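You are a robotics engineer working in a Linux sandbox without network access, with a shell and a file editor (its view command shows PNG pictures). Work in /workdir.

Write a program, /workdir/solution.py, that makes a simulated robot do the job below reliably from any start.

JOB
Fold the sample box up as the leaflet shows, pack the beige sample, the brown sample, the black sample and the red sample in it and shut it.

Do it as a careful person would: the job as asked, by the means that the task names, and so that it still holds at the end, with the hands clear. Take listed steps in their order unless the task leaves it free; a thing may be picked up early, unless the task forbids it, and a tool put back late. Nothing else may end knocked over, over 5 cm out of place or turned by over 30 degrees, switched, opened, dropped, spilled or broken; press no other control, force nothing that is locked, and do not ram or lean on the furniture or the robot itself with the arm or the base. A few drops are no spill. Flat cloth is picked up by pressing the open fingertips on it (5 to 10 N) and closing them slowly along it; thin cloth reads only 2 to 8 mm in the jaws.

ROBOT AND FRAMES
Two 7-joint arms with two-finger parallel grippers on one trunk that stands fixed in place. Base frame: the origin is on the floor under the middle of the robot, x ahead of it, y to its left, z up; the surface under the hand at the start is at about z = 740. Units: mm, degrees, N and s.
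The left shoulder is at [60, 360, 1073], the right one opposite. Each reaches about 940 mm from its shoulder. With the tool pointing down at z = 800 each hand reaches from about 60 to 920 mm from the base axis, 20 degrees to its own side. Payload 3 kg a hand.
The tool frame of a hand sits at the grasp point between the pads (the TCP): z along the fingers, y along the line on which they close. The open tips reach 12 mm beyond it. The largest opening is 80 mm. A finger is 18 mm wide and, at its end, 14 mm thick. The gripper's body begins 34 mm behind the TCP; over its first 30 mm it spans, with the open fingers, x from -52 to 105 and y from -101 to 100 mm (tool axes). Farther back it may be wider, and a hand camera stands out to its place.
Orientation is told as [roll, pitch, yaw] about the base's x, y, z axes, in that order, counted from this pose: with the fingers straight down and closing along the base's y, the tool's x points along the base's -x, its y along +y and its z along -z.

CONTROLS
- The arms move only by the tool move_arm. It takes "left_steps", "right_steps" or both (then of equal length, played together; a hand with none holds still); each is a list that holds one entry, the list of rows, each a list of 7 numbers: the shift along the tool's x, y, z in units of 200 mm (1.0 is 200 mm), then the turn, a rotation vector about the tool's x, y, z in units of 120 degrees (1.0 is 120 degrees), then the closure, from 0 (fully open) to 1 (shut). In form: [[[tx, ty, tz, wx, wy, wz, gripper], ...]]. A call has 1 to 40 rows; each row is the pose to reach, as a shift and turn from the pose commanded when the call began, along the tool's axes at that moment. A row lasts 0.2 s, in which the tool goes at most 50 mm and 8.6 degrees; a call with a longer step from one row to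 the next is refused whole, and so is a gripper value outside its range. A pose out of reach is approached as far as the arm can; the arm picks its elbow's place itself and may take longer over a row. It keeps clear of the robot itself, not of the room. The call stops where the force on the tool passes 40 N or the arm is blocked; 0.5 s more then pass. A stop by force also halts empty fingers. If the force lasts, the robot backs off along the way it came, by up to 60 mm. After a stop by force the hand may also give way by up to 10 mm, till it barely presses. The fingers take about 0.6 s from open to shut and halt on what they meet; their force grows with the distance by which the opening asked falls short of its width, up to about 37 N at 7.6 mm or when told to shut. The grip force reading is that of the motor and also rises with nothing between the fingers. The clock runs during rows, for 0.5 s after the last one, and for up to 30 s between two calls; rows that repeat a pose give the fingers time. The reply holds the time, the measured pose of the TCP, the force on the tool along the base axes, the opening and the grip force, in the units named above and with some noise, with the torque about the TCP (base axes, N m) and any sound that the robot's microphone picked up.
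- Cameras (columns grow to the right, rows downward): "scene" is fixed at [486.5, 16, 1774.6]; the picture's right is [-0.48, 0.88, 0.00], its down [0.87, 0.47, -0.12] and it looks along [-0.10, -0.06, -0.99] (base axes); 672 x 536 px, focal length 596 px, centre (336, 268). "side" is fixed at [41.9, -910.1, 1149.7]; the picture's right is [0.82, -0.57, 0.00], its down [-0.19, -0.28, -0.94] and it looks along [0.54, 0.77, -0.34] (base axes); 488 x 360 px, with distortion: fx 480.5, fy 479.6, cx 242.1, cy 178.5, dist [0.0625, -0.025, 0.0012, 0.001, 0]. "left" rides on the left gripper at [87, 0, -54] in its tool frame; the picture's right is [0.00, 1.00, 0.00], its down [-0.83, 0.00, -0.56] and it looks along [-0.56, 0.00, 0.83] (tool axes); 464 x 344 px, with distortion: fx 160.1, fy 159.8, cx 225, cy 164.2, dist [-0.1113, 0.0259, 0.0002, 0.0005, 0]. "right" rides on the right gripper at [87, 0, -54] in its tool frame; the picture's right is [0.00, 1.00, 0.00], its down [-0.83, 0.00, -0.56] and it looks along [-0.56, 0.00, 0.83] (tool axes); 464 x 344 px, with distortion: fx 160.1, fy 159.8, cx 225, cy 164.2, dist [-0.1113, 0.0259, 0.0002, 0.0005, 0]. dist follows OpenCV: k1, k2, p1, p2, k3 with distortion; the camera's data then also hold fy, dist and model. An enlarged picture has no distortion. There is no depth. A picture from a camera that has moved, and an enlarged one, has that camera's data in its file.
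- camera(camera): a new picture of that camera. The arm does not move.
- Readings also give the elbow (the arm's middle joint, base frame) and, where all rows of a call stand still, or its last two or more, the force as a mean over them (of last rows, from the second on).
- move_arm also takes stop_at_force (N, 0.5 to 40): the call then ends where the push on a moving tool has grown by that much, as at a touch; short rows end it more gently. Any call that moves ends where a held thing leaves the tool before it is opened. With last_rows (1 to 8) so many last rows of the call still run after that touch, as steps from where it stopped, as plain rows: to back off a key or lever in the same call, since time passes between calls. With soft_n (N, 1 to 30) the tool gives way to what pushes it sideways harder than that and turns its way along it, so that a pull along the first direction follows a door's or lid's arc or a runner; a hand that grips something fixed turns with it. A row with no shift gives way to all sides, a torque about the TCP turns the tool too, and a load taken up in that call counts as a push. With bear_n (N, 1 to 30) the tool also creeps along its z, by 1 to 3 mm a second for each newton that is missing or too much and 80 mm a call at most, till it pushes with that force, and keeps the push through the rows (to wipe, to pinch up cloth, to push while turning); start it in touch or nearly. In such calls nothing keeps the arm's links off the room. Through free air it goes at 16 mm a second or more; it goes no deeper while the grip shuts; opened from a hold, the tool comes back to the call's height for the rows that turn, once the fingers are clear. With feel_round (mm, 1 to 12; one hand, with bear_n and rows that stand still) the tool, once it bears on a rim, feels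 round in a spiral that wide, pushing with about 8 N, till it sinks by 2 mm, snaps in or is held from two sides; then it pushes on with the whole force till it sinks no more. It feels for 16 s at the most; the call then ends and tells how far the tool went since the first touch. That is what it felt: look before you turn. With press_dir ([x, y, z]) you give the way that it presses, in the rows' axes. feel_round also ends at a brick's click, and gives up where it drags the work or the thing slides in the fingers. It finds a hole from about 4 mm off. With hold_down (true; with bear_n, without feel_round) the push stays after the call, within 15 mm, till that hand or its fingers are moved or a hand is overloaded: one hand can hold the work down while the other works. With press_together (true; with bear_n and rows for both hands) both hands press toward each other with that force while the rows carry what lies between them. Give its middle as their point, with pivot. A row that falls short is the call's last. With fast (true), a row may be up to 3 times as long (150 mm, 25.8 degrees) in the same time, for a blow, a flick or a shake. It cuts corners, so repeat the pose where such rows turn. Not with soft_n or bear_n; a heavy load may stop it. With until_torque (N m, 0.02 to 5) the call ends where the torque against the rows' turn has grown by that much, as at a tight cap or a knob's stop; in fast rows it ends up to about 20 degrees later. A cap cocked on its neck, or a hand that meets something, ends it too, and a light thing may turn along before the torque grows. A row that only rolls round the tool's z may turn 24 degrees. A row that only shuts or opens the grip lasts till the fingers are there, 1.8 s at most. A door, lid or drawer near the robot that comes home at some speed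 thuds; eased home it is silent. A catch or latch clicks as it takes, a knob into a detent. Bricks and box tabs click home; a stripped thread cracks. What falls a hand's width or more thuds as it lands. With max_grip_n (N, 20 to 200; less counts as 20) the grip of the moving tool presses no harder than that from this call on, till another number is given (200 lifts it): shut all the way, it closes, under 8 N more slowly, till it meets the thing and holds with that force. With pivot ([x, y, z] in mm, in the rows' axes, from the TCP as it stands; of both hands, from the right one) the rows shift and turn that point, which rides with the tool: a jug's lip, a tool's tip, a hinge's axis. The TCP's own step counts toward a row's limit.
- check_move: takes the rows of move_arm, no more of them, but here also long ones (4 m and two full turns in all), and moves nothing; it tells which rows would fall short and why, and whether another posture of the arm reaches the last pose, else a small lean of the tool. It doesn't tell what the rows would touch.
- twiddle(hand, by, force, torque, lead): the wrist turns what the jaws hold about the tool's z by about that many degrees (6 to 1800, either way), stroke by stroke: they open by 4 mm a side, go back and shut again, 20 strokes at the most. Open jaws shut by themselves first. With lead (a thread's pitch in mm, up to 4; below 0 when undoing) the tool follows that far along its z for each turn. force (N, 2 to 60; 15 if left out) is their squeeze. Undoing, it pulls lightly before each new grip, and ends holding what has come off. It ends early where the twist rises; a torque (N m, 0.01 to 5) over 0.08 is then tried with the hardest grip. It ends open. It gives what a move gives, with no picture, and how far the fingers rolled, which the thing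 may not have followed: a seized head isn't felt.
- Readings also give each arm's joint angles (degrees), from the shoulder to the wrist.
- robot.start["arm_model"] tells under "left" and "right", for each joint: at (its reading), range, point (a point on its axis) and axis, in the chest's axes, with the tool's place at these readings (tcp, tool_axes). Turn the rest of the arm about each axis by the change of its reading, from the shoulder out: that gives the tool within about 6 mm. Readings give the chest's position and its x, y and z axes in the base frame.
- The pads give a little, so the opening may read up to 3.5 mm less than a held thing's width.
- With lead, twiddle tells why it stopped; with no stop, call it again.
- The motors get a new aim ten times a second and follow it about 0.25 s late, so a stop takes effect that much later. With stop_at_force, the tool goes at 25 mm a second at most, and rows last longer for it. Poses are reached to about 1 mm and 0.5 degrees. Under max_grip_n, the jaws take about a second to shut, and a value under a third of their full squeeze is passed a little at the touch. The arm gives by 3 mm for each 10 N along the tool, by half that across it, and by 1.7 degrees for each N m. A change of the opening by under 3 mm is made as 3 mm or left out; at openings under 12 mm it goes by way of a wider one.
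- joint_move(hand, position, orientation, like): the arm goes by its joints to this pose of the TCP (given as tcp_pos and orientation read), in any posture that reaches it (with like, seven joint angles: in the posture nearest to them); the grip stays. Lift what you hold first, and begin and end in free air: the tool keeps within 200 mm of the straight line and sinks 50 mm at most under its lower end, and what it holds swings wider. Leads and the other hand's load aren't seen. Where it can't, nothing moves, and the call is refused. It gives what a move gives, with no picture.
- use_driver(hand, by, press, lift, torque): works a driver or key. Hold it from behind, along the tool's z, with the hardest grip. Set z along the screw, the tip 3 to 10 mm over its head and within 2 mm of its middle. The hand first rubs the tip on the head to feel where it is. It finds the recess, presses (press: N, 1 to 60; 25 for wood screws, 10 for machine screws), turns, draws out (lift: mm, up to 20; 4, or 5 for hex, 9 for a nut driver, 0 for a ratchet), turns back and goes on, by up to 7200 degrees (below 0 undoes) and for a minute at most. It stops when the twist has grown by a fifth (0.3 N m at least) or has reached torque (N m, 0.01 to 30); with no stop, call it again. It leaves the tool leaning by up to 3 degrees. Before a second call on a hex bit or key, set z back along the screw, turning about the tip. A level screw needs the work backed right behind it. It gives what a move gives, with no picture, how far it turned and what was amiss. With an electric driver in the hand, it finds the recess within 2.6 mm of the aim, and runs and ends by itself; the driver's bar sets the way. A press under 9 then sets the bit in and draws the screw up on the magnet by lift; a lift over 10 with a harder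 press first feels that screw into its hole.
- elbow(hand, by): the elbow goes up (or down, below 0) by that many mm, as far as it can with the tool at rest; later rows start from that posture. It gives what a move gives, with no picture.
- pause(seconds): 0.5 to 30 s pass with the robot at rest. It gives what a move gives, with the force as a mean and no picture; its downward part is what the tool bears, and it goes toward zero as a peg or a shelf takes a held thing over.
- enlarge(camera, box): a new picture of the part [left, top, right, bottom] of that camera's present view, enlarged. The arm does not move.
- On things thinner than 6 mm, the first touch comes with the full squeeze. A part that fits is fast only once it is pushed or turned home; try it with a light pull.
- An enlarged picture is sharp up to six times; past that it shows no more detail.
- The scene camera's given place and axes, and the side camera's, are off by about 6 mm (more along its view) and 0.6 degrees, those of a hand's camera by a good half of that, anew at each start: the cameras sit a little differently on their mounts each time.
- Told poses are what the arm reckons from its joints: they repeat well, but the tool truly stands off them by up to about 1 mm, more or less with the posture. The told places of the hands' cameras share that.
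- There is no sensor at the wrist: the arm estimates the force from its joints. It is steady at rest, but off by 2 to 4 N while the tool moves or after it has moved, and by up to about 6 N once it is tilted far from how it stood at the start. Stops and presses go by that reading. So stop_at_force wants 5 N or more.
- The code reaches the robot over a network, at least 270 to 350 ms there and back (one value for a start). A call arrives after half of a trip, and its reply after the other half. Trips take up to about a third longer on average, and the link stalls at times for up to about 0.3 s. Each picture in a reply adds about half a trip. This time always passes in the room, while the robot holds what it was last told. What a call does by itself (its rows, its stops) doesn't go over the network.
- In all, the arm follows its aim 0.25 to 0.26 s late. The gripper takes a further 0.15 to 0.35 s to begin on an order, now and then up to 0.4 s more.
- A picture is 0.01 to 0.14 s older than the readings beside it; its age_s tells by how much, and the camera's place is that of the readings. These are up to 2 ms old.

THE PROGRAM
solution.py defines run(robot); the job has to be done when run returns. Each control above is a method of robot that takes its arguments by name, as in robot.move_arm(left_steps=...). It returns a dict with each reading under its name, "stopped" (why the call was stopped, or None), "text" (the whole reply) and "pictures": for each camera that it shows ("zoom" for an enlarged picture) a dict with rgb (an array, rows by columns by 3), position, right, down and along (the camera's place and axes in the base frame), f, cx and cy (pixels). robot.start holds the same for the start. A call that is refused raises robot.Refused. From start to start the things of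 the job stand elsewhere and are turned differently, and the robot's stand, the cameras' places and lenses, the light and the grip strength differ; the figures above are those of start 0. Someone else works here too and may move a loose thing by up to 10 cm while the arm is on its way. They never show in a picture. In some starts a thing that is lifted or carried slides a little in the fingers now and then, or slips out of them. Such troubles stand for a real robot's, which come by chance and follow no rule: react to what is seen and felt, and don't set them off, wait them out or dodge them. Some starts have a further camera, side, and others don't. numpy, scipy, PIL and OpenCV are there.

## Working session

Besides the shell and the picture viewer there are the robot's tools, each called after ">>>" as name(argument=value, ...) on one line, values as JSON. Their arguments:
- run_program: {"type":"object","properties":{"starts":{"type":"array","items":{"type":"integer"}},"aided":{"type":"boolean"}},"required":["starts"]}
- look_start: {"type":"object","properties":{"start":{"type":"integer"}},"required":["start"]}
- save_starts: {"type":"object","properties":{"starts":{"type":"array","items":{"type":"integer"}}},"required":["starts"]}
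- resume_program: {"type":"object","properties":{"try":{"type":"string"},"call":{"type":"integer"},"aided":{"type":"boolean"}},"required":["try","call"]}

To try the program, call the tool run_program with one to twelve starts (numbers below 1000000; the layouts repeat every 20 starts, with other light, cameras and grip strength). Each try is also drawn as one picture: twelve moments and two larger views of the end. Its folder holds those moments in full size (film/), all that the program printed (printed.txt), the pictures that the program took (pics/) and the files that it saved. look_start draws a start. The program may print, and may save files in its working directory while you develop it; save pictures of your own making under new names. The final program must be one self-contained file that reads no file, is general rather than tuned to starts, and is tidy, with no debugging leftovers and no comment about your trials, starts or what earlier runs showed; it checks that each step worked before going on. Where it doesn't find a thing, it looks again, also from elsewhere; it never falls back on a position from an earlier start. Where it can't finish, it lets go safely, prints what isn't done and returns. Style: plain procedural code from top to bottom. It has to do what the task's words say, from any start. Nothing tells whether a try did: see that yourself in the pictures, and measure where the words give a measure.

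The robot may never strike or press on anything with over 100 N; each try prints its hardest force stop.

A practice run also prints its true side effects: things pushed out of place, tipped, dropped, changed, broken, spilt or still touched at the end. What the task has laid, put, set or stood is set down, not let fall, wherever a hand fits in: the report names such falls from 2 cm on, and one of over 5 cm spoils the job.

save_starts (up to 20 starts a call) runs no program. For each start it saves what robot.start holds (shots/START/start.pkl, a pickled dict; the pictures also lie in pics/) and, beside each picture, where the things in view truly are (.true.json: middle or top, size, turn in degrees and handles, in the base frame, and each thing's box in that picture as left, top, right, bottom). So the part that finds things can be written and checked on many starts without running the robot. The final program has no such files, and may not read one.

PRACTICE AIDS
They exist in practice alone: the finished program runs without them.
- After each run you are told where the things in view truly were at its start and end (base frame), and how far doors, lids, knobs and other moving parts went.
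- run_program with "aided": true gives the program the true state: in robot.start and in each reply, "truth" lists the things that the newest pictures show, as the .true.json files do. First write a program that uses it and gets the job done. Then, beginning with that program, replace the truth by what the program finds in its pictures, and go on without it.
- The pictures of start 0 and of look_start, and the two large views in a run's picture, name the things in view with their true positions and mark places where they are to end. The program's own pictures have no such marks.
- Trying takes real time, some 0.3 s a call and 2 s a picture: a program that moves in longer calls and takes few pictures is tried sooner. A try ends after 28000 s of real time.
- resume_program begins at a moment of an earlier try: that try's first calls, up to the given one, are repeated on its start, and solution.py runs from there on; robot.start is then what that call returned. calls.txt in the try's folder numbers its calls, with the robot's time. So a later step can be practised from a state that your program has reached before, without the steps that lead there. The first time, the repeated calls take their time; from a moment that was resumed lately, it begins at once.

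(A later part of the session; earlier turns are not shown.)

```bash
cd /workdir && cat dev/p3_job.py
```

```text
# ---------------------------------------------------------------- getting ready

def survey():
    """Finds the blank and the table from high up, with both hands' cameras."""
    views = []
    for x, tilt in ((620, 0), (470, 20)):
        move_both(at([x, 200, 335], lean(0, 0, tilt), 80, BASE), at([x, -200, 335], lean(0, 0, tilt), 80, BASE), rest=2)
        views += [look(hand) for hand in HANDS]
    S.tint = {hand: table_tint([view for view in views if view.hand == hand]) for hand in HANDS}
    fits = [fit_box([view], search_box(view, (520, -150, 0), 300, np.arange(-60, 61, 3))) for view in views]
    fit = max(fits, key=lambda fit: fit.hits)
    if fit.hits < 60:
        raise Hitch("the blank was not seen")
    S.box = fit.frame
    return views


def calibrate_cameras():
    """Looks at the blank with the hands turned several ways, which shows how the cameras sit."""
    x, y = np.clip(S.box[0], 450, 640), np.clip(S.box[1], -230, -60)
    views = []
    for yaw, left_yaw in ((90, -90), (180, 0)):
        swing("right", at([x, y - 110, 200], lean(yaw), 80, BASE))
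        swing("left", at([x, y + 210, 200], lean(left_yaw), 80, BASE))
        views += [look(hand) for hand in HANDS]
    start = fit_box(views[-1:], search_box(views[-1], S.box, 130, S.box[2] + np.arange(-39, 40, 3)))
    fit = fit_box(views, start.frame, cameras=HANDS, reaches=(12, 7, 4, 2, 2))
    if fit.share < 0.7:
        S.camera_error = {hand: np.zeros(6) for hand in HANDS}
        raise Hitch("the views of the blank do not agree")
    S.box = fit.frame


def look_for_samples(wanted, views=()):
    """Looks from one place after another till the wanted samples are seen."""
    missing = set(wanted) - (see_samples(views, (570, 110), 400, 2) if views else set())
    for x, y, yaw in ((580, 200, 0), (480, 160, -180), (580, 260, -90), (680, 120, 0), (560, -40, 0), (440, 0, -180)):
        if not missing:
            return
        move("left", raised("left", 290))
        swing("left", at([x, y, 290], lean(yaw), 80, BASE))
        missing -= see_samples([look("left")], (x, y), 330, 2)
    if missing:
        raise GiveUp(f"could not find the {' and '.join(sorted(missing))} sample")


def work_place():
    """The box's place for folding: square, between the arms, on the table and clear of the leaflet."""
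    hands_reach = [(232, -90, 0), (232, -20, 0), (215, -270, 0), (215, -200, 0), (195, 130, 0), (140, 190, 0)]
    chosen = None
    for x in range(350, 670, 5):
        frame = np.array([x, WORK_Y, 0.0])
        if chosen is not None and room(S.to_leaflet, place(hands_reach, frame)).min() < 8:
            break
        chosen = frame
        if x >= WORK_X and room(S.to_edge, frame) > 170 or x >= 600 and room(S.to_edge, frame) > 115:
            break
    return chosen


def rectangle_gap(points, frame, low, high):
    """How far points of the base frame lie outside a rectangle that is given in another frame."""
    local = within(points, frame)[..., :2]
    beyond = np.maximum(np.subtract(low, local), local - high)
    return np.linalg.norm(np.maximum(beyond, 0), axis=-1) + np.minimum(beyond.max(-1), 0)


def out_of_the_way(points):
    """By how much samples at these points keep clear of the blank's way, the folding and the leaflet."""
    gaps = [rectangle_gap(points, S.box + share * (S.work - S.box), (-140, -325), (140, 190)) - 55
            for share in np.linspace(0, 1, 9)]
    gaps += [rectangle_gap(points, S.work, (-180, -360), (180, 240)) - 45, room(S.to_leaflet, points) - 120,
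             740 - np.linalg.norm(points[..., :2] - SHOULDER["left"], axis=-1)]
    return np.min(gaps, axis=0)


def best_grip(colour, lengthwise_only):
    """The grip on a sample that leaves the hand most room: (frame, lean, opening, sample's width, room)."""
    x, y, yaw = S.samples[colour]
    half = np.array(SAMPLE[:2]) / 2
    out = np.array([x, y]) - SHOULDER["left"]
    grips = []
    for quarter in (90, 270) if lengthwise_only else (0, 90, 180, 270):
        frame = np.array([x, y, wrap(yaw + quarter, -225)])
        span = SAMPLE[0] if quarter % 180 else SAMPLE[1]
        opening = min(80, span + 20)
        outward = out @ [cos(frame[2]), sin(frame[2])] / np.linalg.norm(out)
        tilt = 0.0
        if np.linalg.norm(out) > 760:
            tilt = -18.0 if outward > 0 else 30.0
        fingers = place([(u, s * (opening / 2 + v), 0) for u in (-10, 0, 10) for v in (0, 15) for s in (1, -1)], frame)
        body = place([(u + tilt, v, 0) for u, v in ((-106, 0), (55, 0), (-32, -103), (32, -103), (-32, 103), (32, 103))],
                     frame)
        gaps = [rectangle_gap(fingers, other, -half, half).min() for name, other in S.samples.items() if name != colour]
        gaps += [room(S.to_leaflet, body).min() - 5, 785 - np.linalg.norm(out) + 207 * abs(sin(tilt) * outward), 15]
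        grips.append((min(gaps) - abs(frame[2] + 45) / 40, (frame, tilt, opening, span, min(gaps))))
    return max(grips, key=lambda grip: grip[0])[1]


def take(colour, lengthwise_only):
    """Picks a sample up with the left hand and returns the grip, or None if the fingers have no room."""
    travel = 120 if room(S.to_leaflet, S.samples[colour]) > 170 else 290
    move("left", raised("left", travel))
    for count in range(6):
        frame, tilt, opening, span, gap = best_grip(colour, lengthwise_only)
        if gap < 2 and lengthwise_only:
            return None
        if count == 0 or abs(frame[2] - last[2]) > 30:
            move("left", raised("left", travel))
            swing("left", at([0, 0, travel], lean(0, 0, tilt), opening, frame))
        last = frame
        settle("left", at([0, 0, 40 if count else 90], lean(0, 0, tilt), opening, frame))
        before = S.samples[colour]
        if colour not in see_samples([look("left")], frame[:2], 160, 1):
            look_for_samples([colour])
        elif count and np.linalg.norm(S.samples[colour][:2] - before[:2]) < 4:
            break
    frame, tilt, opening, span, gap = best_grip(colour, lengthwise_only)
    if abs(frame[2] - last[2]) > 30:
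        raise Hitch(f"the {colour} sample lies otherwise than it did")
    low = GRIP_HEIGHT + 9 * abs(sin(tilt))
    move("left", at([0, 0, 30], lean(0, 0, tilt), opening, frame))
    if not lower(at([0, 0, low], lean(0, 0, tilt), opening, frame)):
        raise Hitch(f"the fingers came down on something at the {colour} sample")
    set_opening("left", 0)
    if abs(width("left") - span + 1) > 4:
        set_opening("left", 80)
        raise Hitch(f"the {colour} sample is not between the fingers")
    return frame, tilt, opening, span


def lower(pose):
    """Lowers the left hand till it touches something; tells whether it came within 3 mm of the pose."""
    for _ in range(4):
        before = measured("left")[0][2]
        if not feel("left", pose, 5, 7) or measured("left")[0][2] - pose[0][2] < 3:
            return True
        if before - measured("left")[0][2] < 1:
            break
    return False


def carry(way, span):
    """Carries the held sample along a way; if it is lost, the fingers open and that is a hitch."""
    stopped = move("left", way, 25, rest=1, may_stop=True)
    if abs(width("left") - span + 1) > 5:
        set_opening("left", 80)
        raise Hitch("the sample slipped out of the fingers")
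    return stopped


def park(colour):
    """Moves a sample to the nearest free spot that is out of the way."""
    frame, tilt, opening, span = take(colour, False)
    spots = grid(np.arange(300, 820, 10), np.arange(100, 480, 10), TABLE).reshape(-1, 3)
    margins = [out_of_the_way(spots), room(S.to_edge, spots) - 55,
               np.linalg.norm(spots[:, :2] - SHOULDER["left"], axis=1) - 380]
    margins += [np.linalg.norm(spots[:, :2] - other[:2], axis=1) - 100 for name, other in S.samples.items()
                if name != colour]
    value = np.minimum(np.min(margins, axis=0), 10) - np.linalg.norm(spots[:, :2] - frame[:2], axis=1) / 50
    spot = np.array([*spots[value.argmax(), :2], frame[2]])
    low = GRIP_HEIGHT + 9 * abs(sin(tilt))
    carry([at([0, 0, low + 25], lean(0, 0, tilt), 0, where) for where in (frame, spot)], span)
    lower(at([0, 0, low - 1], lean(0, 0, tilt), 0, spot))
    set_opening("left", opening)
    S.samples[colour] = np.array([*spot[:2], S.samples[colour][2]])
    move("left", raised("left", 60))


def clear_the_way():
    """Parks the samples that lie in the way, those first that the fingers have most room at."""
    for _ in range(8):
        in_the_way = [colour for colour, frame in S.samples.items() if out_of_the_way(np.array([*frame[:2], TABLE])) < -8]
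        if not in_the_way:
            return
        colour = max(in_the_way, key=lambda colour: min(best_grip(colour, False)[4], 8) + S.samples[colour][1] / 100)
        attempt(f"move the {colour} sample aside", park, colour)


def slide_blank():
    """Slides the blank to the work place under a fingertip of each hand."""
    def pads(frame, height):
        poses = {}
        for hand, y, outward in (("left", 40, 12), ("right", -220, -12)):
            far = np.linalg.norm(place([0, y, 0], start)[:2] - SHOULDER[hand]) > 690
            poses[hand] = at([0, y, height], turn(UP, -frame[2]) @ lean(0, outward, -15 if far else 15), 0, frame)
        return poses

    start = S.box
    move_both(raised("left", 110), raised("right", 110))
    for hand in ("right", "left"):
        swing(hand, pads(start, 110)[hand])
    for _ in range(6):
        locate("right")
        off = S.work - S.box
        if abs(off[0]) < 6 and abs(off[1]) < 10 and abs(off[2]) < 2:
            return
        start = S.box
        move(rest=1, **pads(start, 14))
        move(4, **pads(start, 3.5))
        count = int((np.linalg.norm(off[:2]) + 3.5 * abs(off[2])) / 12) + 2
        way = [pads(start + off * share, 6.5) for share in np.arange(1, count + 1) / count]
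        move_both([poses["left"] for poses in way], [poses["right"] for poses in way], rest=1, may_stop=True, bear_n=12)
        S.box = S.work.copy()
        move_both(raised("left", 110), raised("right", 110), rest=1)
        for hand in HANDS:
            aim_where_it_is(hand)
    raise Hitch("the blank does not follow the fingers")


# ---------------------------------------------------------------- folding

# Where a hand holds the card down, and from where the other one, which works, looks at it.
ON_FRONT = SimpleNamespace(hand="left", point=(0, 95), attitude=lean(0, 0, 10), opening=80,
                           worker="right", viewpoint=((0, -200, 150), lean(90)))
ON_BACK = SimpleNamespace(hand="right", point=(0, -100), attitude=lean(180, 0, -10), opening=80,
                          worker="left", viewpoint=((0, 115, 130), lean(-90)))
ON_LID_END = SimpleNamespace(hand="right", point=(20, -268), attitude=lean(90, -17), opening=0,
                             worker="left", viewpoint=((0, -110, 150), lean(-90, 8)))
ON_LID = SimpleNamespace(hand="left", point=(0, -165), attitude=lean(-90, 15), opening=0,
                         worker="right", viewpoint=((40, -280, 140), lean(90, -8)))


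def hold_down(spot):
    """Has one hand press on the flat card, unless it does so already."""
    def fingers(height):
        return at([*spot.point, height], spot.attitude, spot.opening)

    hand = spot.hand
    if S.holds.get(hand) is spot:
        return
    for other in sorted(HANDS, key=lambda other: other in S.holds):
        withdraw(other)
    swing(hand, fingers(130))
    locate(hand)
    settle(hand, [fingers(70), fingers(9.5)])
    before = force(hand)
    move(hand, fingers(4 - 0.3 * HOLD_FORCE), 3, may_stop=True)
    press_down(hand, spot)
    sideways = (force(hand) - before) * [1, 1, 0]
    if np.linalg.norm(sideways) > 3:
        press_down(hand, spot, 0.3 * sideways)


def inspect(spot, opening=0):
    """With the card held down at a spot, the other hand looks where the box is; returns the view."""
    hold_down(spot)
    pose = at(*spot.viewpoint, opening)
    if np.linalg.norm(pose[0] - S.aim[spot.worker][0]) > 15:
        swing(spot.worker, pose)
    view = locate(spot.worker)
    if np.linalg.norm(tip_of(spot.hand)[:2] - spot.point) > 9:
        raise Hitch("the card has moved under the holding hand")
    return view


def touch_table(hand, pose_at):
    """The height at which the fingertips meet the table, felt for along pose_at(height); beyond the
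    table's edge, the height at which they would."""
    settle(hand, [pose_at(height) for height in (70, 10, 4)])
    for _ in range(3):
        if not feel(hand, pose_at(-2.5), 0.7, 5):
            break
        touch = (measured(hand)[0] - pose_at(0)[0])[2]
        if touch < 2:
            return touch
    return 1.2


def crease(spot, name, along, attitude, top, seconds, rest, attitude_over=None):
    """Folds a panel with the back of the closed fingers: lifts it by its edge, gets under
    it, bends it over to top and waits there, so that it springs back to about rest."""
    _, hinge, way, outline = PANELS[name]
    way = np.array([*way, 0.0])
    root = np.array([*hinge, 0.0]) + along * (1 - np.abs(way) - UP)
    depth = max((np.array([*corner, 0.0]) - root) @ way for corner in outline)
    attitude_over = attitude if attitude_over is None else attitude_over

    def finger(out, height, attitude=attitude):
        back = attitude[:, 1] * np.sign(attitude[:, 1] @ way)
        return at(root + out * way + height * UP + 14 * back, attitude)

    def arc(radius, angles, attitude=attitude):
        return [finger(radius * cos(angle), radius * sin(angle) + table, attitude) for angle in angles]

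    hand = spot.worker
    inspect(spot)
    swing(hand, finger(depth + 7, 100))
    unloaded = force(hand)
    table = touch_table(hand, lambda height: finger(depth + 7, height))
    S.springy |= {name} | {child for child, panel in PANELS.items() if panel[0] == name}
    S.bends[name] = rest
    move(hand, [finger(depth + out, table + 0.3) for out in (7, 0, -3, -6)]
         + arc(depth - 7, (10, 20, 30, 40, 48)), 6, rest=1)
    move(hand, [finger(depth + 4, table + 0.65 * depth), finger(depth + 4, table + 2.3)], 10, rest=1)
    under = [finger(depth * cos(angle) - 4.2, table + max(1.7, depth * (sin(angle) - 0.25)))
             for angle in (15, 22, 31, 40, 50, 62, 75)]
    if feel(hand, under[:4], 6, 14):
        raise Hitch("the finger did not get under the panel")
    move(hand, under[4:], 6)
    move(hand, arc(0.765 * depth, np.linspace(90, top, 6), attitude_over), 8, rest=1)
    wait(seconds)
    push = np.linalg.norm(force(hand) - unloaded)
    move(hand, arc(0.765 * depth, [110], attitude_over) + [finger(22, 0.8 * depth), finger(22, 100)], 15)
    if push < 4 or still_out(inspect(spot), name):
        raise Hitch("the finger missed the panel")


def fold_side(end):
    crease(ON_FRONT, "side" + end, -55, lean(90, -5), 154, 8, 82)


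def fold_ear(hand, name):
    """Swings an ear in between the sides with the pad of the outer finger."""
    spot = ON_FRONT if hand == "right" else ON_BACK
    across, along = (1 if name.endswith("+") else -1), (1 if hand == "left" else -1)

    def pad(inward, out, height, tilt=0):
        return at([across * (63.6 - inward), along * (78.2 + out), height], lean(-90 * along, 5 * along, across * tilt), 46)

    inspect(spot, 46)
    settle(hand, [pad(-33, 44, 100, 6), pad(-33, 44, 13, 6)])
    S.bends[name] = 84.0
    move(hand, [pad(36 * sin(angle) - 5, 36 * cos(angle) + 10, 13, 6) for angle in (-10, 5, 20, 35, 50)]
               + [pad(32, 24, 17, 3), pad(43, 10, 22)], 8)
    move(hand, [pad(10 + 36 * sin(angle), 10 + 36 * cos(angle), 22) for angle in np.linspace(105, 155, 4)], 10, rest=6)
    move(hand, [pad(44, 0, 22), pad(44, 8, 100)], 15)
    if still_out(inspect(spot, 46), name):
        raise Hitch("the ear still stands out")


def straighten_sides():
    """Nudges both sides upright, so that the ears lie low enough for the front wall to roll over them."""
    inspect(ON_BACK, 36)
    for across in (-1, 1):
        move("left", [at([across * 94, 52, height], lean(-90, 8), 36) for height in (90, 33)])
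        move("left", at([across * 70, 52, 33], lean(-90, 8), 36), 6, rest=2)
        move("left", [at([across * 84, 52, height], lean(-90, 8), 36) for height in (33, 90)], 15)


def finger_edge(y, height, tilt, opening, x, to_far, back=0):
    """The left hand across the front wall, with the tip of its rear finger at y and height: the pad's
    corner, or with back=14 the back's."""
    reach = back + opening / 2
    return at([x, y + reach * cos(tilt), height - reach * sin(tilt)], lean(0, tilt, to_far), opening)


def front_lies_flat():
    return still_out(look("left"), "inner wall", "wall top", "front wall")


def raise_front_wall():
    """Lifts the front strip by its edge, hooks the front finger behind it and stands the wall up."""
    hinge, depth = 81.6, 102.2

    def finger(out, height):
        return finger_edge(hinge + out, height, 0, 0, 45, 6, back=14)

    def hook(out, height, x=45, to_far=0):
        return at([x, hinge + out - 40 * cos(20), height + table + 40 * sin(20)], lean(0, 20, to_far), 80)

    table = touch_table("left", lambda height: finger(depth + 7, height))
    move("left", [finger(depth + out, table + 0.3) for out in (7, 0, -3, -6)]
         + [finger((depth - 7 - angle / 4) * cos(angle), (depth - 7 - angle / 4) * sin(angle) + table)
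            for angle in (6, 12, 20, 28, 36)], 8, rest=5)
    move("left", [finger(depth + 10, 60), hook(depth + 8, 60), hook(depth + 8, 6)], 20, rest=1)
    move("left", [hook(96, 7), hook(82, 18), hook(66, 42), hook(42, 62, 52, 5), hook(14, 68, 58, 10),
                           hook(0, 70, 58, 10)], 8, rest=15)
    move("left", [hook(45, 66, 58, 10), hook(75, 66, 58, 10), hook(75, 130, 58, 10)], 15)
    settle("left", at([45, 170, 130], lean(0, 0, 6), 80))
    if front_lies_flat():
        raise Hitch("the front wall still lies flat")


def lock_front_wall():
    """Rolls the inner wall over the ears, pinches it against the front wall and pushes its tabs home."""
    hold_down(ON_BACK)
    swing("left", at([45, 170, 130], lean(0, 0, 6)))
    S.springy |= {"front wall", "wall top", "inner wall", "tab+", "tab-"}
    S.bends.update({"front wall": 50.0, "wall top": 30.0})
    if front_lies_flat():
        raise_front_wall()
    move("left", [finger_edge(y, z, 25, 70, 58, 10, back=14) for y, z in ((150, 125), (150, 70), (118, 78))], 20, rest=1)
    move("left", [finger_edge(y, z, 25, 70, 58, 10, back=14) for y, z in ((90, 84), (68, 78), (53, 64))]
         + [finger_edge(48, 53, 25, 70, 58, 10)], 8, rest=1)
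    move("left", finger_edge(48, 53, 25, 44, 58, 10), 3, rest=3)
    move("left", [finger_edge(43, 40, 12, 44, 58, 10), finger_edge(42, 25, 0, 44, 58, 10)], 5, rest=1)
    move("left", [finger_edge(50, 16, 0, 34, 52, 5), finger_edge(54, 10, 0, 30, 52, 5)], 3, rest=2)
    move("left", at([52, 75, 10], lean(0, 0, 5)), 3, rest=8)
    move("left", at([52, 77.5, 10], lean(0, 0, 5)), 2, rest=2)
    if not 6 < width("left") < 12.5:
        raise Hitch(f"the front wall is {width('left'):.0f} mm thick between the fingers")
    move("left", at([52, 77.5, 1], lean(0, 0, 5)), 1.5, rest=2, may_stop=True)
    move("left", at([52, 77.5, 6], lean(0, 0, 5), 34), 4)
    move("left", raised("left", 75))
    for _ in range(2):
        if S.clicks < 2:
            settle("left", [at([40, 78, height], lean(0, 0, 10)) for height in (75, 58)])
            move("left", at([40, 78, 44], lean(0, 0, 10)), 2, rest=2, may_stop=True)
            move("left", raised("left", 75))
    if S.clicks < 2:
        raise Hitch("the tabs were not heard to click")
    S.springy = {"back ear+", "back ear-"}
    S.bends.update({"front wall": 89.5, "wall top": 84.0, "inner wall": 95.0, "side+": 89.5, "side-": 89.5,
                    "front ear+": 90.0, "front ear-": 90.0})


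def fold_near_wing():
    crease(ON_LID_END, "wing-", -216, lean(-90, 8), 156, 6, 90)


def fold_far_wing():
    crease(ON_LID, "wing+", -240, lean(90, -8), 156, 6, 90)


def fold_flap():
    """The flap is folded less far, so that it will spring against the inner wall and keep the lid shut."""
    crease(ON_LID, "flap", 50, lean(180, 0, 5), 134, 4, 76, lean(180, -10, 5))


def on_lid(wall, lid, radius, outside=CARD / 2):
    """Y and height of a point of the lid, with the back wall and the lid bent by these angles."""
    both = wall + lid
    return (-81.6 - 47 * cos(wall) - radius * cos(both) - outside * sin(both),
            CARD / 2 + 47 * sin(wall) + radius * sin(both) - outside * cos(both))


def from_behind(y, height, tilt):
    """The right hand's closed fingers, leaning back, with the front corner of their tips at y and height."""
    return at([0, y - 9 * cos(tilt), height - 9 * sin(tilt)], lean(90, -tilt))


def from_front(y, height, tilt):
    """The left hand's closed fingers, leaning forward, with the rear corner of their tips at y and height."""
    return at([0, y + 9 * cos(tilt), height - 9 * sin(tilt)], lean(-90, tilt))


def behind_lid(steps):
    return [from_behind(*on_lid(wall, lid, radius), tilt) for wall, lid, radius, tilt in steps]


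def raise_back_wall():
    """With the left hand holding the tray by its far side, lifts the lid by its flap, then gets behind it
    and pushes the back wall upright, so that both stay up at a slant."""
    def at_flap(wall, lid, tilt, opening=0, back=13):
        y, height = on_lid(wall, lid, 153.1, 0)
        return at([0, y + back * sin(tilt), height + back * cos(tilt)], lean(180, tilt), opening)

    for hand in ("right", "left"):
        withdraw(hand)
    swing("left", at([40, 50, 130], lean(-90, 10), 30))
    view = locate("left")
    if "back wall" in S.springy:
        S.bends["back wall"] = likeliest_bend(view, "back wall", np.arange(0.0, 91, 3))
    settle("left", [at([87, 50, height], lean(-90, 30), 30) for height in (100, 32)])
    set_opening("left", 0)
    if not 1.2 < width("left") < 6:
        raise Hitch("the side wall is not between the fingers")
    if S.bends["back wall"] < 12:
        swing("right", at_flap(0, 0, -18, 40, 110))
        settle("right", at_flap(0, 0, -18, 40))
        set_opening("right", 0)
        if not 1.2 < width("right") < 6:
            raise Hitch("the flap is not between the fingers")
        S.springy |= {"back wall", "lid", "flap", "wing+", "wing-"}
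        move("right", [at_flap(0.72 * both, 0.28 * both, min(45, both - 16)) for both in range(10, 81, 10)], 20, rest=10)
        move("right", [at_flap(0.8 * both, 0.2 * both, min(45, both - 14)) for both in range(70, 19, -10)], 25, rest=1)
        set_opening("right", 50)
        move("right", [at_flap(16, 4, 6, 50, 70), at_flap(16, 4, 6, 0, 90), at([0, -330, 150], lean(135))], 25)
    swing("right", from_behind(-320, 130, 40))
    settle("right", from_behind(-300, 52, 40), 30)
    way = [(16, 4, 140, 40), (26, 8, 135, 40), (38, 12, 130, 40), (50, 15, 125, 40), (62, 18, 115, 40),
           (74, 20, 85, 40), (88, 22, 50, 40)]
    move("right", behind_lid(way), 12, rest=25)
    move("right", behind_lid([(70, 18, 85, 40), (55, 14, 115, 40), (38, 10, 130, 40)])
         + [from_behind(-290, 100, 40), from_behind(-330, 150, 25)], 25)
    S.bends.update({"back wall": 41.0, "lid": 4.0})
    set_opening("left", 30)
    move("left", at([87, 50, 100], lean(-90, 30), 30))
    settle("left", at([0, 40, 170], lean(-90), 80))
    S.bends["back wall"] = likeliest_bend(locate("left"), "back wall", np.arange(0.0, 91, 3))
    if S.bends["back wall"] < 25:
        raise Hitch("the lid has sunk back")


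# ---------------------------------------------------------------- packing and shutting

# Where each sample goes in the tray, with the hand's yaw: three side by side and one across behind them.
SLOTS = {"beige": (-51, 7, 0), "brown": (0, 7, 0), "black": (51, 7, 0), "red": (0, -52, -90)}


def pack(colour):
    """Takes a sample by its ends and sets it down in its slot."""
    while (grip := take(colour, True)) is None:
        park(colour)
    frame, tilt, _, span = grip
    x, y, yaw = SLOTS[colour]
    attitude = lean(yaw, 0, 0)
    carry([at([0, 0, 30], lean(0, 0, tilt), 0, frame), at([x, 170, 30], attitude), at([x, 150, 64], attitude),
           at([x, y, 64], attitude)], span)
    locate("left")
    for nudge in ((0, 0), (0, -3), (0, 3), (3, 0), (-3, 0)):
        settle("left", at([x + nudge[0], y + nudge[1], 60], attitude))
        lower(at([x + nudge[0], y + nudge[1], CARD + GRIP_HEIGHT - 1], attitude))
        if tip_of("left")[2] < CARD + GRIP_HEIGHT + 10:
            break
    else:
        raise GiveUp(f"the {colour} sample finds no room in the box")
    if abs(width("left") - span + 1) > 5:
        set_opening("left", 80)
        raise Hitch("the sample slipped out of the fingers")
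    S.samples[colour] = np.array([*place(tip_of("left"), S.box)[:2], S.box[2] + yaw + 90])
    set_opening("left", 73)
    S.packed.append(colour)
    move("left", raised("left", 110))


def shut_lid():
    """The right hand swings the lid over; the left steadies the tray, then tucks the flap inside."""
    swing("left", at([0, 60, 190], lean(-90)))
    locate("left")
    settle("left", [from_front(75, 95, 35), from_front(75, 62, 35)])
    move("left", from_front(75, 49, 35), 2, rest=1)
    swing("right", from_behind(-320, 140, 35))
    move("right", from_behind(-260, 110, 35))
    move("right", behind_lid([(40, 6, 132, 35), (55, 10, 132, 32), (70, 15, 130, 28), (84, 24, 128, 25),
                                       (89, 38, 125, 25), (89, 48, 115, 25), (89, 58, 102, 25), (89, 63, 95, 25)]), 10, rest=1)
    move("left", [from_front(88, 62, 35), from_front(105, 80, 25)], 10)
    move("right", behind_lid([(89, 68, 90, 25)]), 8, rest=1)
    move("left", [from_front(y, z, 25) for y, z in ((90, 82), (75, 80), (61, 76))], 6, rest=1)
    move_both([from_front(61, 66, 25), from_front(62, 58, 25)], behind_lid([(89, 73, 90, 25), (89, 79, 90, 25)]), 4, rest=1)
    move("left", [from_front(80, 62, 25), from_front(150, 90, 25)], 10)
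    feel("right", behind_lid([(90, 84, 90, 20), (90, 97, 90, 15)]), 4, 25)
    pressed = tip_of("right")[2]
    wait(8)
    move("right", raised("right", 80), 15)
    settle("right", at([0, -60, 200], lean(90)))
    S.bends.update({"back wall": 88.0, "lid": 92.0, "flap": 88.0})
    wait(5)
    settle("left", at([0, 170, 130], lean(-90)))
    S.bends["lid"] = likeliest_bend(locate("left"), "lid", np.arange(30.0, 97, 2))
    if pressed > 54 or S.bends["lid"] < 85:
        raise Hitch("the lid is not down")


# ---------------------------------------------------------------- the job

def get_ready():
    views = attempt("find the blank", survey)
    attempt("measure the blank", calibrate_cameras)
    map_table(views)
    look_for_samples(COLOURS, views)
    S.work = work_place()
    swing("right", at([480, -400, 200], lean(0), 0, BASE))
    clear_the_way()
    attempt("slide the blank to its place", slide_blank)


def fold_sides():
    for end in "+-":
        attempt("fold a side up", fold_side, end)


def fold_ears():
    for hand, name in (("right", "back ear-"), ("right", "back ear+"), ("left", "front ear+"), ("left", "front ear-")):
        attempt(f"fold a {name[:-1]} in", fold_ear, hand, name)


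def fold_front():
    attempt("straighten the sides", straighten_sides)
    attempt("lock the front wall", lock_front_wall)


def fold_lid():
    attempt("fold the near wing", fold_near_wing)
    attempt("fold the far wing", fold_far_wing)
    attempt("fold the flap", fold_flap)


def fold_back():
    attempt("raise the back wall", raise_back_wall)


def pack_samples():
    for colour in COLOURS:
        attempt(f"pack the {colour} sample", pack, colour, tries=5)


def shut():
    attempt("shut the lid", shut_lid)


STEPS = [("laying the blank out", get_ready), ("folding the sides", fold_sides), ("folding the ears", fold_ears),
         ("locking the front wall", fold_front), ("folding the wings and the flap", fold_lid),
         ("raising the back wall", fold_back), ("packing the samples", pack_samples), ("shutting the lid", shut)]


def begin(robot):
    S.robot, S.reading = robot, robot.start
    S.aim = {hand: measured(hand) for hand in HANDS}
    S.camera_error = {hand: np.zeros(6) for hand in HANDS}
    S.box = np.array([500.0, 0.0, 0.0])
    S.bends, S.springy = dict.fromkeys(PANELS, 0.0), set()
    S.holds, S.samples, S.packed, S.clicks = {}, {}, [], 0


def run(robot):
    begin(robot)
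    for index, (_, step) in enumerate(STEPS):
        try:
            step()
        except (GiveUp, Hitch, robot.Refused) as trouble:
            print(f"Stopped: {trouble}.  Not done: {', '.join(name for name, _ in STEPS[index:])}.")
            break
    else:
        print("The box is folded, packed and shut.")
    for hand in HANDS:
        withdraw(hand)
```

```bash
cd /workdir && cat dev/p2_vision.py dev/p2b_things.py
```

```text
# ---------------------------------------------------------------- pictures

FOCAL, CENTRE, VIEW_SIZE = 160.0, np.array([250.0, 180.0]), (500, 290)
CARD_WARMTH = 0.36      # log(red / blue) of the card, over that of the table
CARD_BLOOM = 0.45       # pixels by which the bright card looks larger than it is


def project(view, points, error=None):
    """Pixels of base-frame points; error is the camera's shift and turn off its told place."""
    error = S.camera_error[view.hand] if error is None else error
    seen = ((points - view.position) @ view.axes.T - error[:3]) @ turn(error[3:], 1.0)
    return CENTRE + FOCAL * seen[..., :2] / np.maximum(seen[..., 2:], 5.0)


def pick(image, pixels):
    pixels = pixels.astype(np.float32)
    return cv2.remap(image, pixels[..., 0], pixels[..., 1], cv2.INTER_LINEAR)


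def paint(mask, pixels, value=1):
    cv2.fillConvexPoly(mask, cv2.convexHull(np.round(pixels * 8).astype(np.int32)), value, shift=3)


def hand_parts(pose):
    """The corners of boxes that enclose a hand: both fingers first, then the body, camera and wrist."""
    position, axes, opening = pose
    inner = opening / 2 - 3
    boxes = [((-13, 13), (s * inner, s * (inner + 26)), (-34, 15)) for s in (1, -1)]
    boxes += [((-35, 35), (-105, 105), (-160, -32)), ((-55, 108), (-20, 20), (-115, -32)),
              ((-70, 70), (-70, 70), (-330, -160))]
    return [np.array(np.meshgrid(*box)).reshape(3, -1).T @ axes.T + position for box in boxes]


def make_view(hand, picture, reading):
    """A hand's picture without distortion, as log colours, with the hands masked out."""
    lens = np.array([[picture["f"], 0, picture["cx"]], [0, picture.get("fy", picture["f"]), picture["cy"]], [0, 0, 1]])
    ideal = np.array([[FOCAL, 0, CENTRE[0]], [0, FOCAL, CENTRE[1]], [0, 0, 1]])
    pixels = cv2.initUndistortRectifyMap(lens, np.array(picture.get("dist", [0.0] * 5), float), None, ideal,
                                         VIEW_SIZE, cv2.CV_32FC2)[0]
    rgb = np.asarray(picture["rgb"], np.float32)
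    view = SimpleNamespace(hand=hand, position=np.array(picture["position"], float),
                           axes=np.array([picture[k] for k in ("right", "down", "along")], float),
                           colour=np.log(pick(rgb, pixels) + 8))
    view.warmth = view.colour[..., 0] - view.colour[..., 2]
    valid = (pick(np.ones(rgb.shape[:2], np.float32), pixels) > 0.99).astype(np.uint8)
    for other in HANDS:
        for part in hand_parts(measured(other, reading))[:2 if other == hand else None]:
            paint(valid, project(view, part), 0)
    view.valid = cv2.erode(valid, np.ones((5, 5), np.uint8), borderValue=0).astype(np.float32)
    return view


def look(hand):
    reply = S.robot.camera(camera=hand)
    return make_view(hand, reply["pictures"][hand], S.reading)


def chroma(colour):
    return colour[..., :1] - colour[..., 1:]


def table_tint(views):
    """The commonest chroma in the middle of the table, as one camera shows it."""
    patch = grid(np.arange(540, 700, 4), np.arange(-480, 400, 4), TABLE)
    found = []
    for view in views:
        pixels = project(view, patch)
        found.append(chroma(pick(view.colour, pixels))[pick(view.valid, pixels) > 0.99])
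    found = np.vstack(found)
    found = found[found[:, 1] < np.percentile(found[:, 1], 20) + CARD_WARMTH / 3]
    return np.median(found, 0)


def cardness(view):
    """+1 where the picture shows card, -1 where it shows something cooler, 0 where it shows nothing."""
    return np.clip((view.warmth - S.tint[view.hand][1]) / CARD_WARMTH * 4 - 1.8, -1, 1) * view.valid


# ---------------------------------------------------------------- finding the box

def rim_points(outline):
    """Points along an outline and their outward normals."""
    points, normals = [], []
    for a, b in zip(outline, outline[1:] + outline[:1]):
        a, b = np.array([*a, 0.0]), np.array([*b, 0.0])
        length = np.linalg.norm(b - a)
        for share in np.linspace(0, 1, int(length / 5) + 3)[1:-1]:
            points.append(a + share * (b - a))
            normals.append(np.cross(b - a, UP) / length)
    return np.array(points), np.array(normals)


RIMS = {name: rim_points(panel[3]) for name, panel in PANELS.items()}
CORNERS = {name: np.array([(x, y, z) for x, y in panel[3] for z in (-CARD / 2, CARD / 2)])
           for name, panel in PANELS.items()}


def panel_frames(frame, bends):
    """For each panel, the turn and shift that take it from the flat blank to its place."""
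    frames = {None: (turn(UP, frame[2]), np.array([frame[0], frame[1], TABLE + CARD / 2]))}
    for name, (parent, hinge, way, _) in PANELS.items():
        axes, origin = frames[parent]
        if bends.get(name):
            bent = turn([way[1], -way[0], 0], bends[name])
            hinge = np.array([*hinge, 0.0])
            axes, origin = axes @ bent, origin + axes @ (hinge - bent @ hinge)
        frames[name] = axes, origin
    return frames


def silhouette(view, frame, bends, names=PANELS):
    mask = np.zeros(VIEW_SIZE[::-1], np.uint8)
    frames = panel_frames(frame, bends)
    for name in names:
        paint(mask, project(view, CORNERS[name] @ frames[name][0].T + frames[name][1]))
    return mask.astype(np.float32)


def match_outline(view, frame, bends, reach, springy=()):
    """Pairs points on the box's expected outline with the edges of card seen within reach of them.
    The springy panels, whose angles are only roughly known, take no part."""
    frames = panel_frames(frame, bends)
    mask = silhouette(view, frame, bends)
    valid = view.valid * (1 - cv2.dilate(silhouette(view, frame, bends, springy), np.ones((7, 7))))
    steps = np.arange(-reach - 1.5, reach + 1.6, 0.25)
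    matches, expected = [], 0
    for name, (points, normals) in RIMS.items():
        axes, origin = frames[name]
        sight = (view.position - origin) @ axes - points
        points = points - np.outer(np.sign(sight[:, 2]) * np.sign((sight * normals).sum(1)), UP) * CARD / 2
        pixels = project(view, points @ axes.T + origin)
        along = project(view, (points + np.cross(UP, normals)) @ axes.T + origin) - pixels
        out = along[:, ::-1] * [1, -1] / (np.linalg.norm(along, axis=1, keepdims=True) + 1e-9)
        ends = pixels[:, None] + out[:, None] * np.array([[-3], [3]])
        sides = pick(mask, ends)
        out *= np.sign(sides[:, :1] - sides[:, 1:])
        usable = (np.abs(sides[:, 0] - sides[:, 1]) > 0.9) & (pick(valid, ends).min(1) > 0.99)
        usable &= pick(mask, pixels[:, None] + 1.5 * out[:, None])[:, 0] < 0.7
        if not usable.any():
            continue
        points, pixels, out = points[usable], pixels[usable], out[usable]
        line = pixels[:, None] + out[:, None] * steps[:, None]
        profile = cv2.blur(pick(view.warmth, line), (5, 1))
        drop = (profile[:, :-8] - profile[:, 8:]) * (pick(view.valid, line)[:, 4:-4] > 0.99)
        drop *= drop == cv2.dilate(drop, np.ones((1, 7)))
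        offsets = steps[4:-4][(drop * (1 - 0.3 * np.abs(steps[4:-4]) / reach)).argmax(1)]
        found = (drop.max(1) > CARD_WARMTH / 5) & (np.abs(offsets) <= reach)
        expected += len(points)
        matches.append((name, points[found], (pixels + out * (offsets[:, None] - CARD_BLOOM))[found], out[found]))
    return matches, expected


def fit_box(views, frame, cameras=(), reaches=(9, 5, 3, 2)):
    """Fits the box's place, and the errors of the named cameras, to the outlines in the views."""
    start = np.r_[frame, np.zeros(6 * len(cameras))]
    doubt = np.r_[5, 5, 1.5, [2, 2, 4, 0.2, 0.2, 0.2] * len(cameras)]

    def misses(values):
        frames, errors = panel_frames(values[:3], S.bends), dict(zip(cameras, values[3:].reshape(-1, 6)))
        result = [(values - start) / doubt * 0.6]
        for view, (matches, _) in zip(views, matched):
            if matches:
                points = np.vstack([p @ frames[name][0].T + frames[name][1] for name, p, _, _ in matches])
                seen, out = (np.vstack([match[k] for match in matches]) for k in (2, 3))
                result.append(((project(view, points, errors.get(view.hand)) - seen) * out).sum(1))
        return np.concatenate(result)

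    values = start
    for reach in reaches:
        matched = [match_outline(view, values[:3], S.bends, reach, S.springy) for view in views]
        values = least_squares(misses, values, loss="cauchy", f_scale=reach / 4, x_scale=doubt, max_nfev=12).x
        S.camera_error.update(zip(cameras, values[3:].reshape(-1, 6)))
    hits = int((np.abs(misses(values)[len(values):]) < 1.2).sum())
    return SimpleNamespace(frame=values[:3], hits=hits, share=hits / max(1, sum(expected for _, expected in matched)))


def search_box(view, frame, span, yaws):
    """The place within span of the given one where the box's outline fits the card in the view best."""
    step, shifts = 4.0, int(span / 4)
    near = grid(*[np.arange(-110, 111) * step] * 2) + [frame[0], frame[1], TABLE]
    wide = grid(*[np.arange(-110 - shifts, 111 + shifts) * step] * 2) + [frame[0], frame[1], TABLE]
    seen = pick(cardness(view), project(view, wide))
    eye, best = view.position, (-np.inf, frame)
    for yaw in yaws:
        frames = panel_frames((frame[0], frame[1], yaw), S.bends)
        shape = np.zeros(near.shape[:2], np.uint8)
        for name in PANELS:
            corners = CORNERS[name] @ frames[name][0].T + frames[name][1]
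            cast = eye + (corners - eye) * (eye[2] - TABLE) / np.maximum(eye[2] - corners[:, 2:], 20)
            paint(shape, (cast - near[0, 0])[:, 1::-1] / step)
        shape = shape.astype(np.float32)
        score = cv2.matchTemplate(seen, shape - cv2.GaussianBlur(shape, (0, 0), 4), cv2.TM_CCORR)
        i, j = np.unravel_index(score.argmax(), score.shape)
        if score[i, j] > best[0]:
            best = score[i, j], np.array([frame[0] + (i - shifts) * step, frame[1] + (j - shifts) * step, yaw])
    return best[1]


def locate(hand):
    """Looks where the box is now, and returns the view."""
    view = look(hand)
    fit = fit_box([view], S.box)
    if fit.share < 0.7:
        other = fit_box([view], search_box(view, S.box, 130, S.box[2] + np.arange(-39, 40, 3)))
        if other.hits > 1.2 * fit.hits and other.share > fit.share:
            fit = other
    if fit.hits < 20 or fit.share < 0.45:
        raise Hitch("the box was not seen clearly")
    S.box = fit.frame
    return view


def still_out(view, name, *parents):
    """Whether card is seen over the table where a panel would be if it and these parents were not folded."""
    axes, origin = panel_frames(S.box, {**S.bends, **dict.fromkeys((name, *parents), 0)})[name]
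    low, high = CORNERS[name].min(0), CORNERS[name].max(0)
    shares = np.linspace(0.15, 0.85, 12)
    points = (low + grid(shares, shares, 0.5) * (high - low)) @ axes.T + origin
    pixels, eye = project(view, points), view.position
    behind = eye + (points - eye) * (eye[2] - TABLE) / (eye[2] - points[..., 2:])
    telling = (pick(view.valid - cv2.dilate(silhouette(view, S.box, S.bends), np.ones((7, 7))), pixels) > 0.99)
    telling &= room(S.to_edge, behind) > 0
    return telling.sum() > 10 and pick(cardness(view), pixels)[telling].mean() > -0.2


def likeliest_bend(view, name, angles):
    """The angle of one panel at which most of the expected outline is really seen."""
    def support(angle):
        matches, expected = match_outline(view, S.box, {**S.bends, name: angle}, 2)
        return 2 * sum(len(match[1]) for match in matches) - expected
    return max(angles, key=support)


# ---------------------------------------------------------------- finding the samples and the free table

# Each sample's top against the table: its log brightness, the root of its redness, and the spread of that.
LOOKS = {"beige": (0.2, 0.33, 0.07), "brown": (-0.45, 0.44, 0.08), "black": (-0.5, 0.11, 0.1), "red": (-0.45, 0.85, 0.17)}
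WAYS = [(axis, way) for axis in (0, 1) for way in (1, -1)]


def band(image, axis, first, last):
    """Each pixel's mean over the pixels from first to last steps further along an axis."""
    steps = np.arange(-np.ceil(max(abs(first), abs(last))), np.ceil(max(abs(first), abs(last))) + 1)
    kernel = np.clip(np.minimum(steps - min(first, last), max(first, last) - steps) + 1, 0, 1)
    kernel = (kernel / kernel.sum()).astype(np.float32)
    return cv2.filter2D(image, -1, kernel[:, None] if axis == 0 else kernel[None], borderType=cv2.BORDER_CONSTANT)


def outer_edges(view, ticks, frame):
    """For each way out of a block that stands square to the frame: where its outline may run, and where
    the view can tell.  A side that faces the camera ends at its foot, any other at its top."""
    eye, slopes, valid = within(view.position, frame), [], []
    for height in (0.5, SAMPLE[2] - 0.5):
        pixels = project(view, place(grid(ticks, ticks, height), frame))
        colour = pick(view.colour, pixels)
        slopes.append([np.sqrt(cv2.Sobel(colour, -1, axis, 1 - axis) ** 2 @ np.ones(3, np.float32)) / 8
                       for axis in (0, 1)])
        valid.append(pick(view.valid, pixels))
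    edges = {}
    for axis, way in WAYS:
        facing = np.expand_dims(way * (eye[axis] - ticks) > 0, 1 - axis)
        slope, seen = np.where(facing, slopes[0][axis], slopes[1][axis]), np.where(facing, *valid)
        beyond = band(slope, axis, 3 * way, 6 * way)
        crest = slope / (cv2.dilate(slope, np.ones((5, 1) if axis == 0 else (1, 5))) + 1e-4)
        sharp = np.clip((slope - beyond - 0.01) / (beyond + 0.025), 0, 1) * crest ** 2 * seen
        edges[axis, way] = 1.5 * band(sharp, axis, -0.8, 0.8), seen
    return edges


def find_samples(views, middle, span, step):
    """Blocks of a sample's size within span of middle, the most likely first."""
    ticks = np.arange(-int(span / step), int(span / step) + 1) * step
    found = []
    for yaw in np.arange(0, 90, 2.5 * step):
        frame = (*middle, yaw)
        edges = [outer_edges(view, ticks, frame) for view in views]
        edges = {key: sum(e[key][0] for e in edges) / np.maximum(sum(e[key][1] for e in edges), 1) for key in WAYS}
        for size, quarter in ((SAMPLE[:2], 0), (SAMPLE[1::-1], 90)):
            score = 1
            for axis, way in WAYS:
                run, out = 0.42 * size[1 - axis] / step, way * (size[axis] / 2 - 0.7) / step
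                score = score * band(band(edges[axis, way], 1 - axis, -run, run), axis, out, out)
            for i, j in np.argwhere((score == cv2.dilate(score, np.ones((15, 15)))) & (score > 0.02)):
                found.append((score[i, j], np.array([*place([ticks[i], ticks[j], 0], frame)[:2], yaw + quarter])))
    samples = []
    for score, frame in sorted(found, key=lambda item: -item[0]):
        if all(np.linalg.norm(frame[:2] - other.frame[:2]) > 40 for other in samples):
            samples.append(SimpleNamespace(frame=frame, score=score, colour=top_colour(views, frame)))
    return samples


def top_colour(views, frame):
    """Brightness, redness and warmth of a sample's top, against the table's."""
    top = place(grid(np.linspace(-27, 27, 10), np.linspace(-17, 17, 7), SAMPLE[2]), frame)
    around = place(grid(np.linspace(-80, 80, 12), np.linspace(-70, 70, 12)), frame)
    found = []
    for view in views:
        colours = [pick(view.colour, project(view, points))[pick(view.valid, project(view, points)) > 0.99]
                   for points in (top, around)]
        if len(colours[0]) > top[..., 0].size / 2:
            found.append([np.percentile(colours[0][:, 1], 30) - np.median(colours[1][:, 1]),
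                          *(np.median(chroma(colours[0]), 0) - S.tint[view.hand])])
    return np.mean(found, 0) if found else np.zeros(3)


CELL = 4.0
MAP = grid(np.arange(150, 1050, CELL), np.arange(-750, 600, CELL), TABLE)


def disc(radius):
    return cv2.getStructuringElement(cv2.MORPH_ELLIPSE, (2 * int(radius / CELL) + 1,) * 2)


def map_table(views):
    """Finds the table top as the smooth stretch of its tint round the blank, and the leaflet as the
    large gap in that stretch."""
    blank = np.zeros(MAP.shape[:2], np.uint8)
    for name, (axes, origin) in list(panel_frames(S.box, {}).items())[1:]:
        paint(blank, (CORNERS[name] @ axes.T + origin - MAP[0, 0])[:, 1::-1] / CELL)
    blank, bare = cv2.dilate(blank, disc(24)), np.zeros_like(blank)
    for view in views:
        colour = cv2.GaussianBlur(view.colour, (0, 0), 1)
        slope = np.hypot(cv2.Sobel(colour, -1, 1, 0), cv2.Sobel(colour, -1, 0, 1)).max(2) / 8
        plain = (slope < 0.04) & (np.abs(cv2.blur(chroma(colour), (3, 3)) - S.tint[view.hand]) < [0.055, 0.08]).all(2)
        plain = (pick(plain * view.valid, project(view, MAP)) > 0.5).astype(np.uint8)
        count, labels, stats, _ = cv2.connectedComponentsWithStats(cv2.morphologyEx(plain, cv2.MORPH_OPEN, disc(8)))
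        for label in range(1, count):
            if stats[label, cv2.CC_STAT_AREA] * CELL ** 2 > 150 ** 2 and blank[labels == label].any():
                bare[labels == label] = 1
    if not bare.any():
        raise GiveUp("the table top was not found")
    top = np.zeros_like(bare)
    paint(top, np.argwhere(cv2.morphologyEx(bare, cv2.MORPH_OPEN, disc(24)))[:, ::-1])
    hidden = cv2.morphologyEx(top & ~(bare | blank) & 1, cv2.MORPH_OPEN, disc(16))
    _, labels, stats, _ = cv2.connectedComponentsWithStats(hidden)
    behind = MAP[..., 0] > S.box[0] + 100
    sizes = np.bincount(labels[behind & (labels > 0)], minlength=1)
    leaflet = (labels == sizes.argmax()) & (labels > 0)
    S.to_edge = cv2.distanceTransform(top, cv2.DIST_L2, 5) * CELL
    S.to_leaflet = cv2.distanceTransform((~leaflet).astype(np.uint8), cv2.DIST_L2, 5) * CELL


def room(distances, points):
    """Looks points of the base frame up in one of the table's distance maps."""
    cells = np.round((np.asarray(points)[..., :2] - MAP[0, 0, :2]) / CELL).astype(int)
    cells = np.clip(cells, 0, np.array(distances.shape) - 1)
    return distances[cells[..., 0], cells[..., 1]]


def see_samples(views, middle, span, step):
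    """Notes where the samples that aren't packed yet lie, as far as the views show; returns their colours."""
    found = [sample for sample in find_samples(views, middle, span, step)
             if sample.score > 0.15 and room(S.to_edge, sample.frame) > 0 and room(S.to_leaflet, sample.frame) > 0]
    wanted = [colour for colour in COLOURS if colour not in S.packed]
    costs = np.full((len(wanted), len(found) + len(wanted)), 12.0)
    for i, colour in enumerate(wanted):
        brightness, redness, spread = LOOKS[colour]
        for j, sample in enumerate(found):
            moved = np.linalg.norm(sample.frame[:2] - S.samples[colour][:2]) if colour in S.samples else 0
            costs[i, j] = (((sample.colour[0] - brightness) / 0.35) ** 2 + min(moved / 30, 2) + 0.8 / sample.score
                           + ((np.sqrt(max(sample.colour[1], 0)) - redness) / spread) ** 2 - 2)
            if any(np.linalg.norm(sample.frame[:2] - S.samples[other][:2]) < 20 for other in S.packed):
                costs[i, j] = 99
    seen = {wanted[i]: found[j].frame for i, j in zip(*linear_sum_assignment(costs)) if j < len(found)}
    S.samples.update(seen)
    return set(seen)
```

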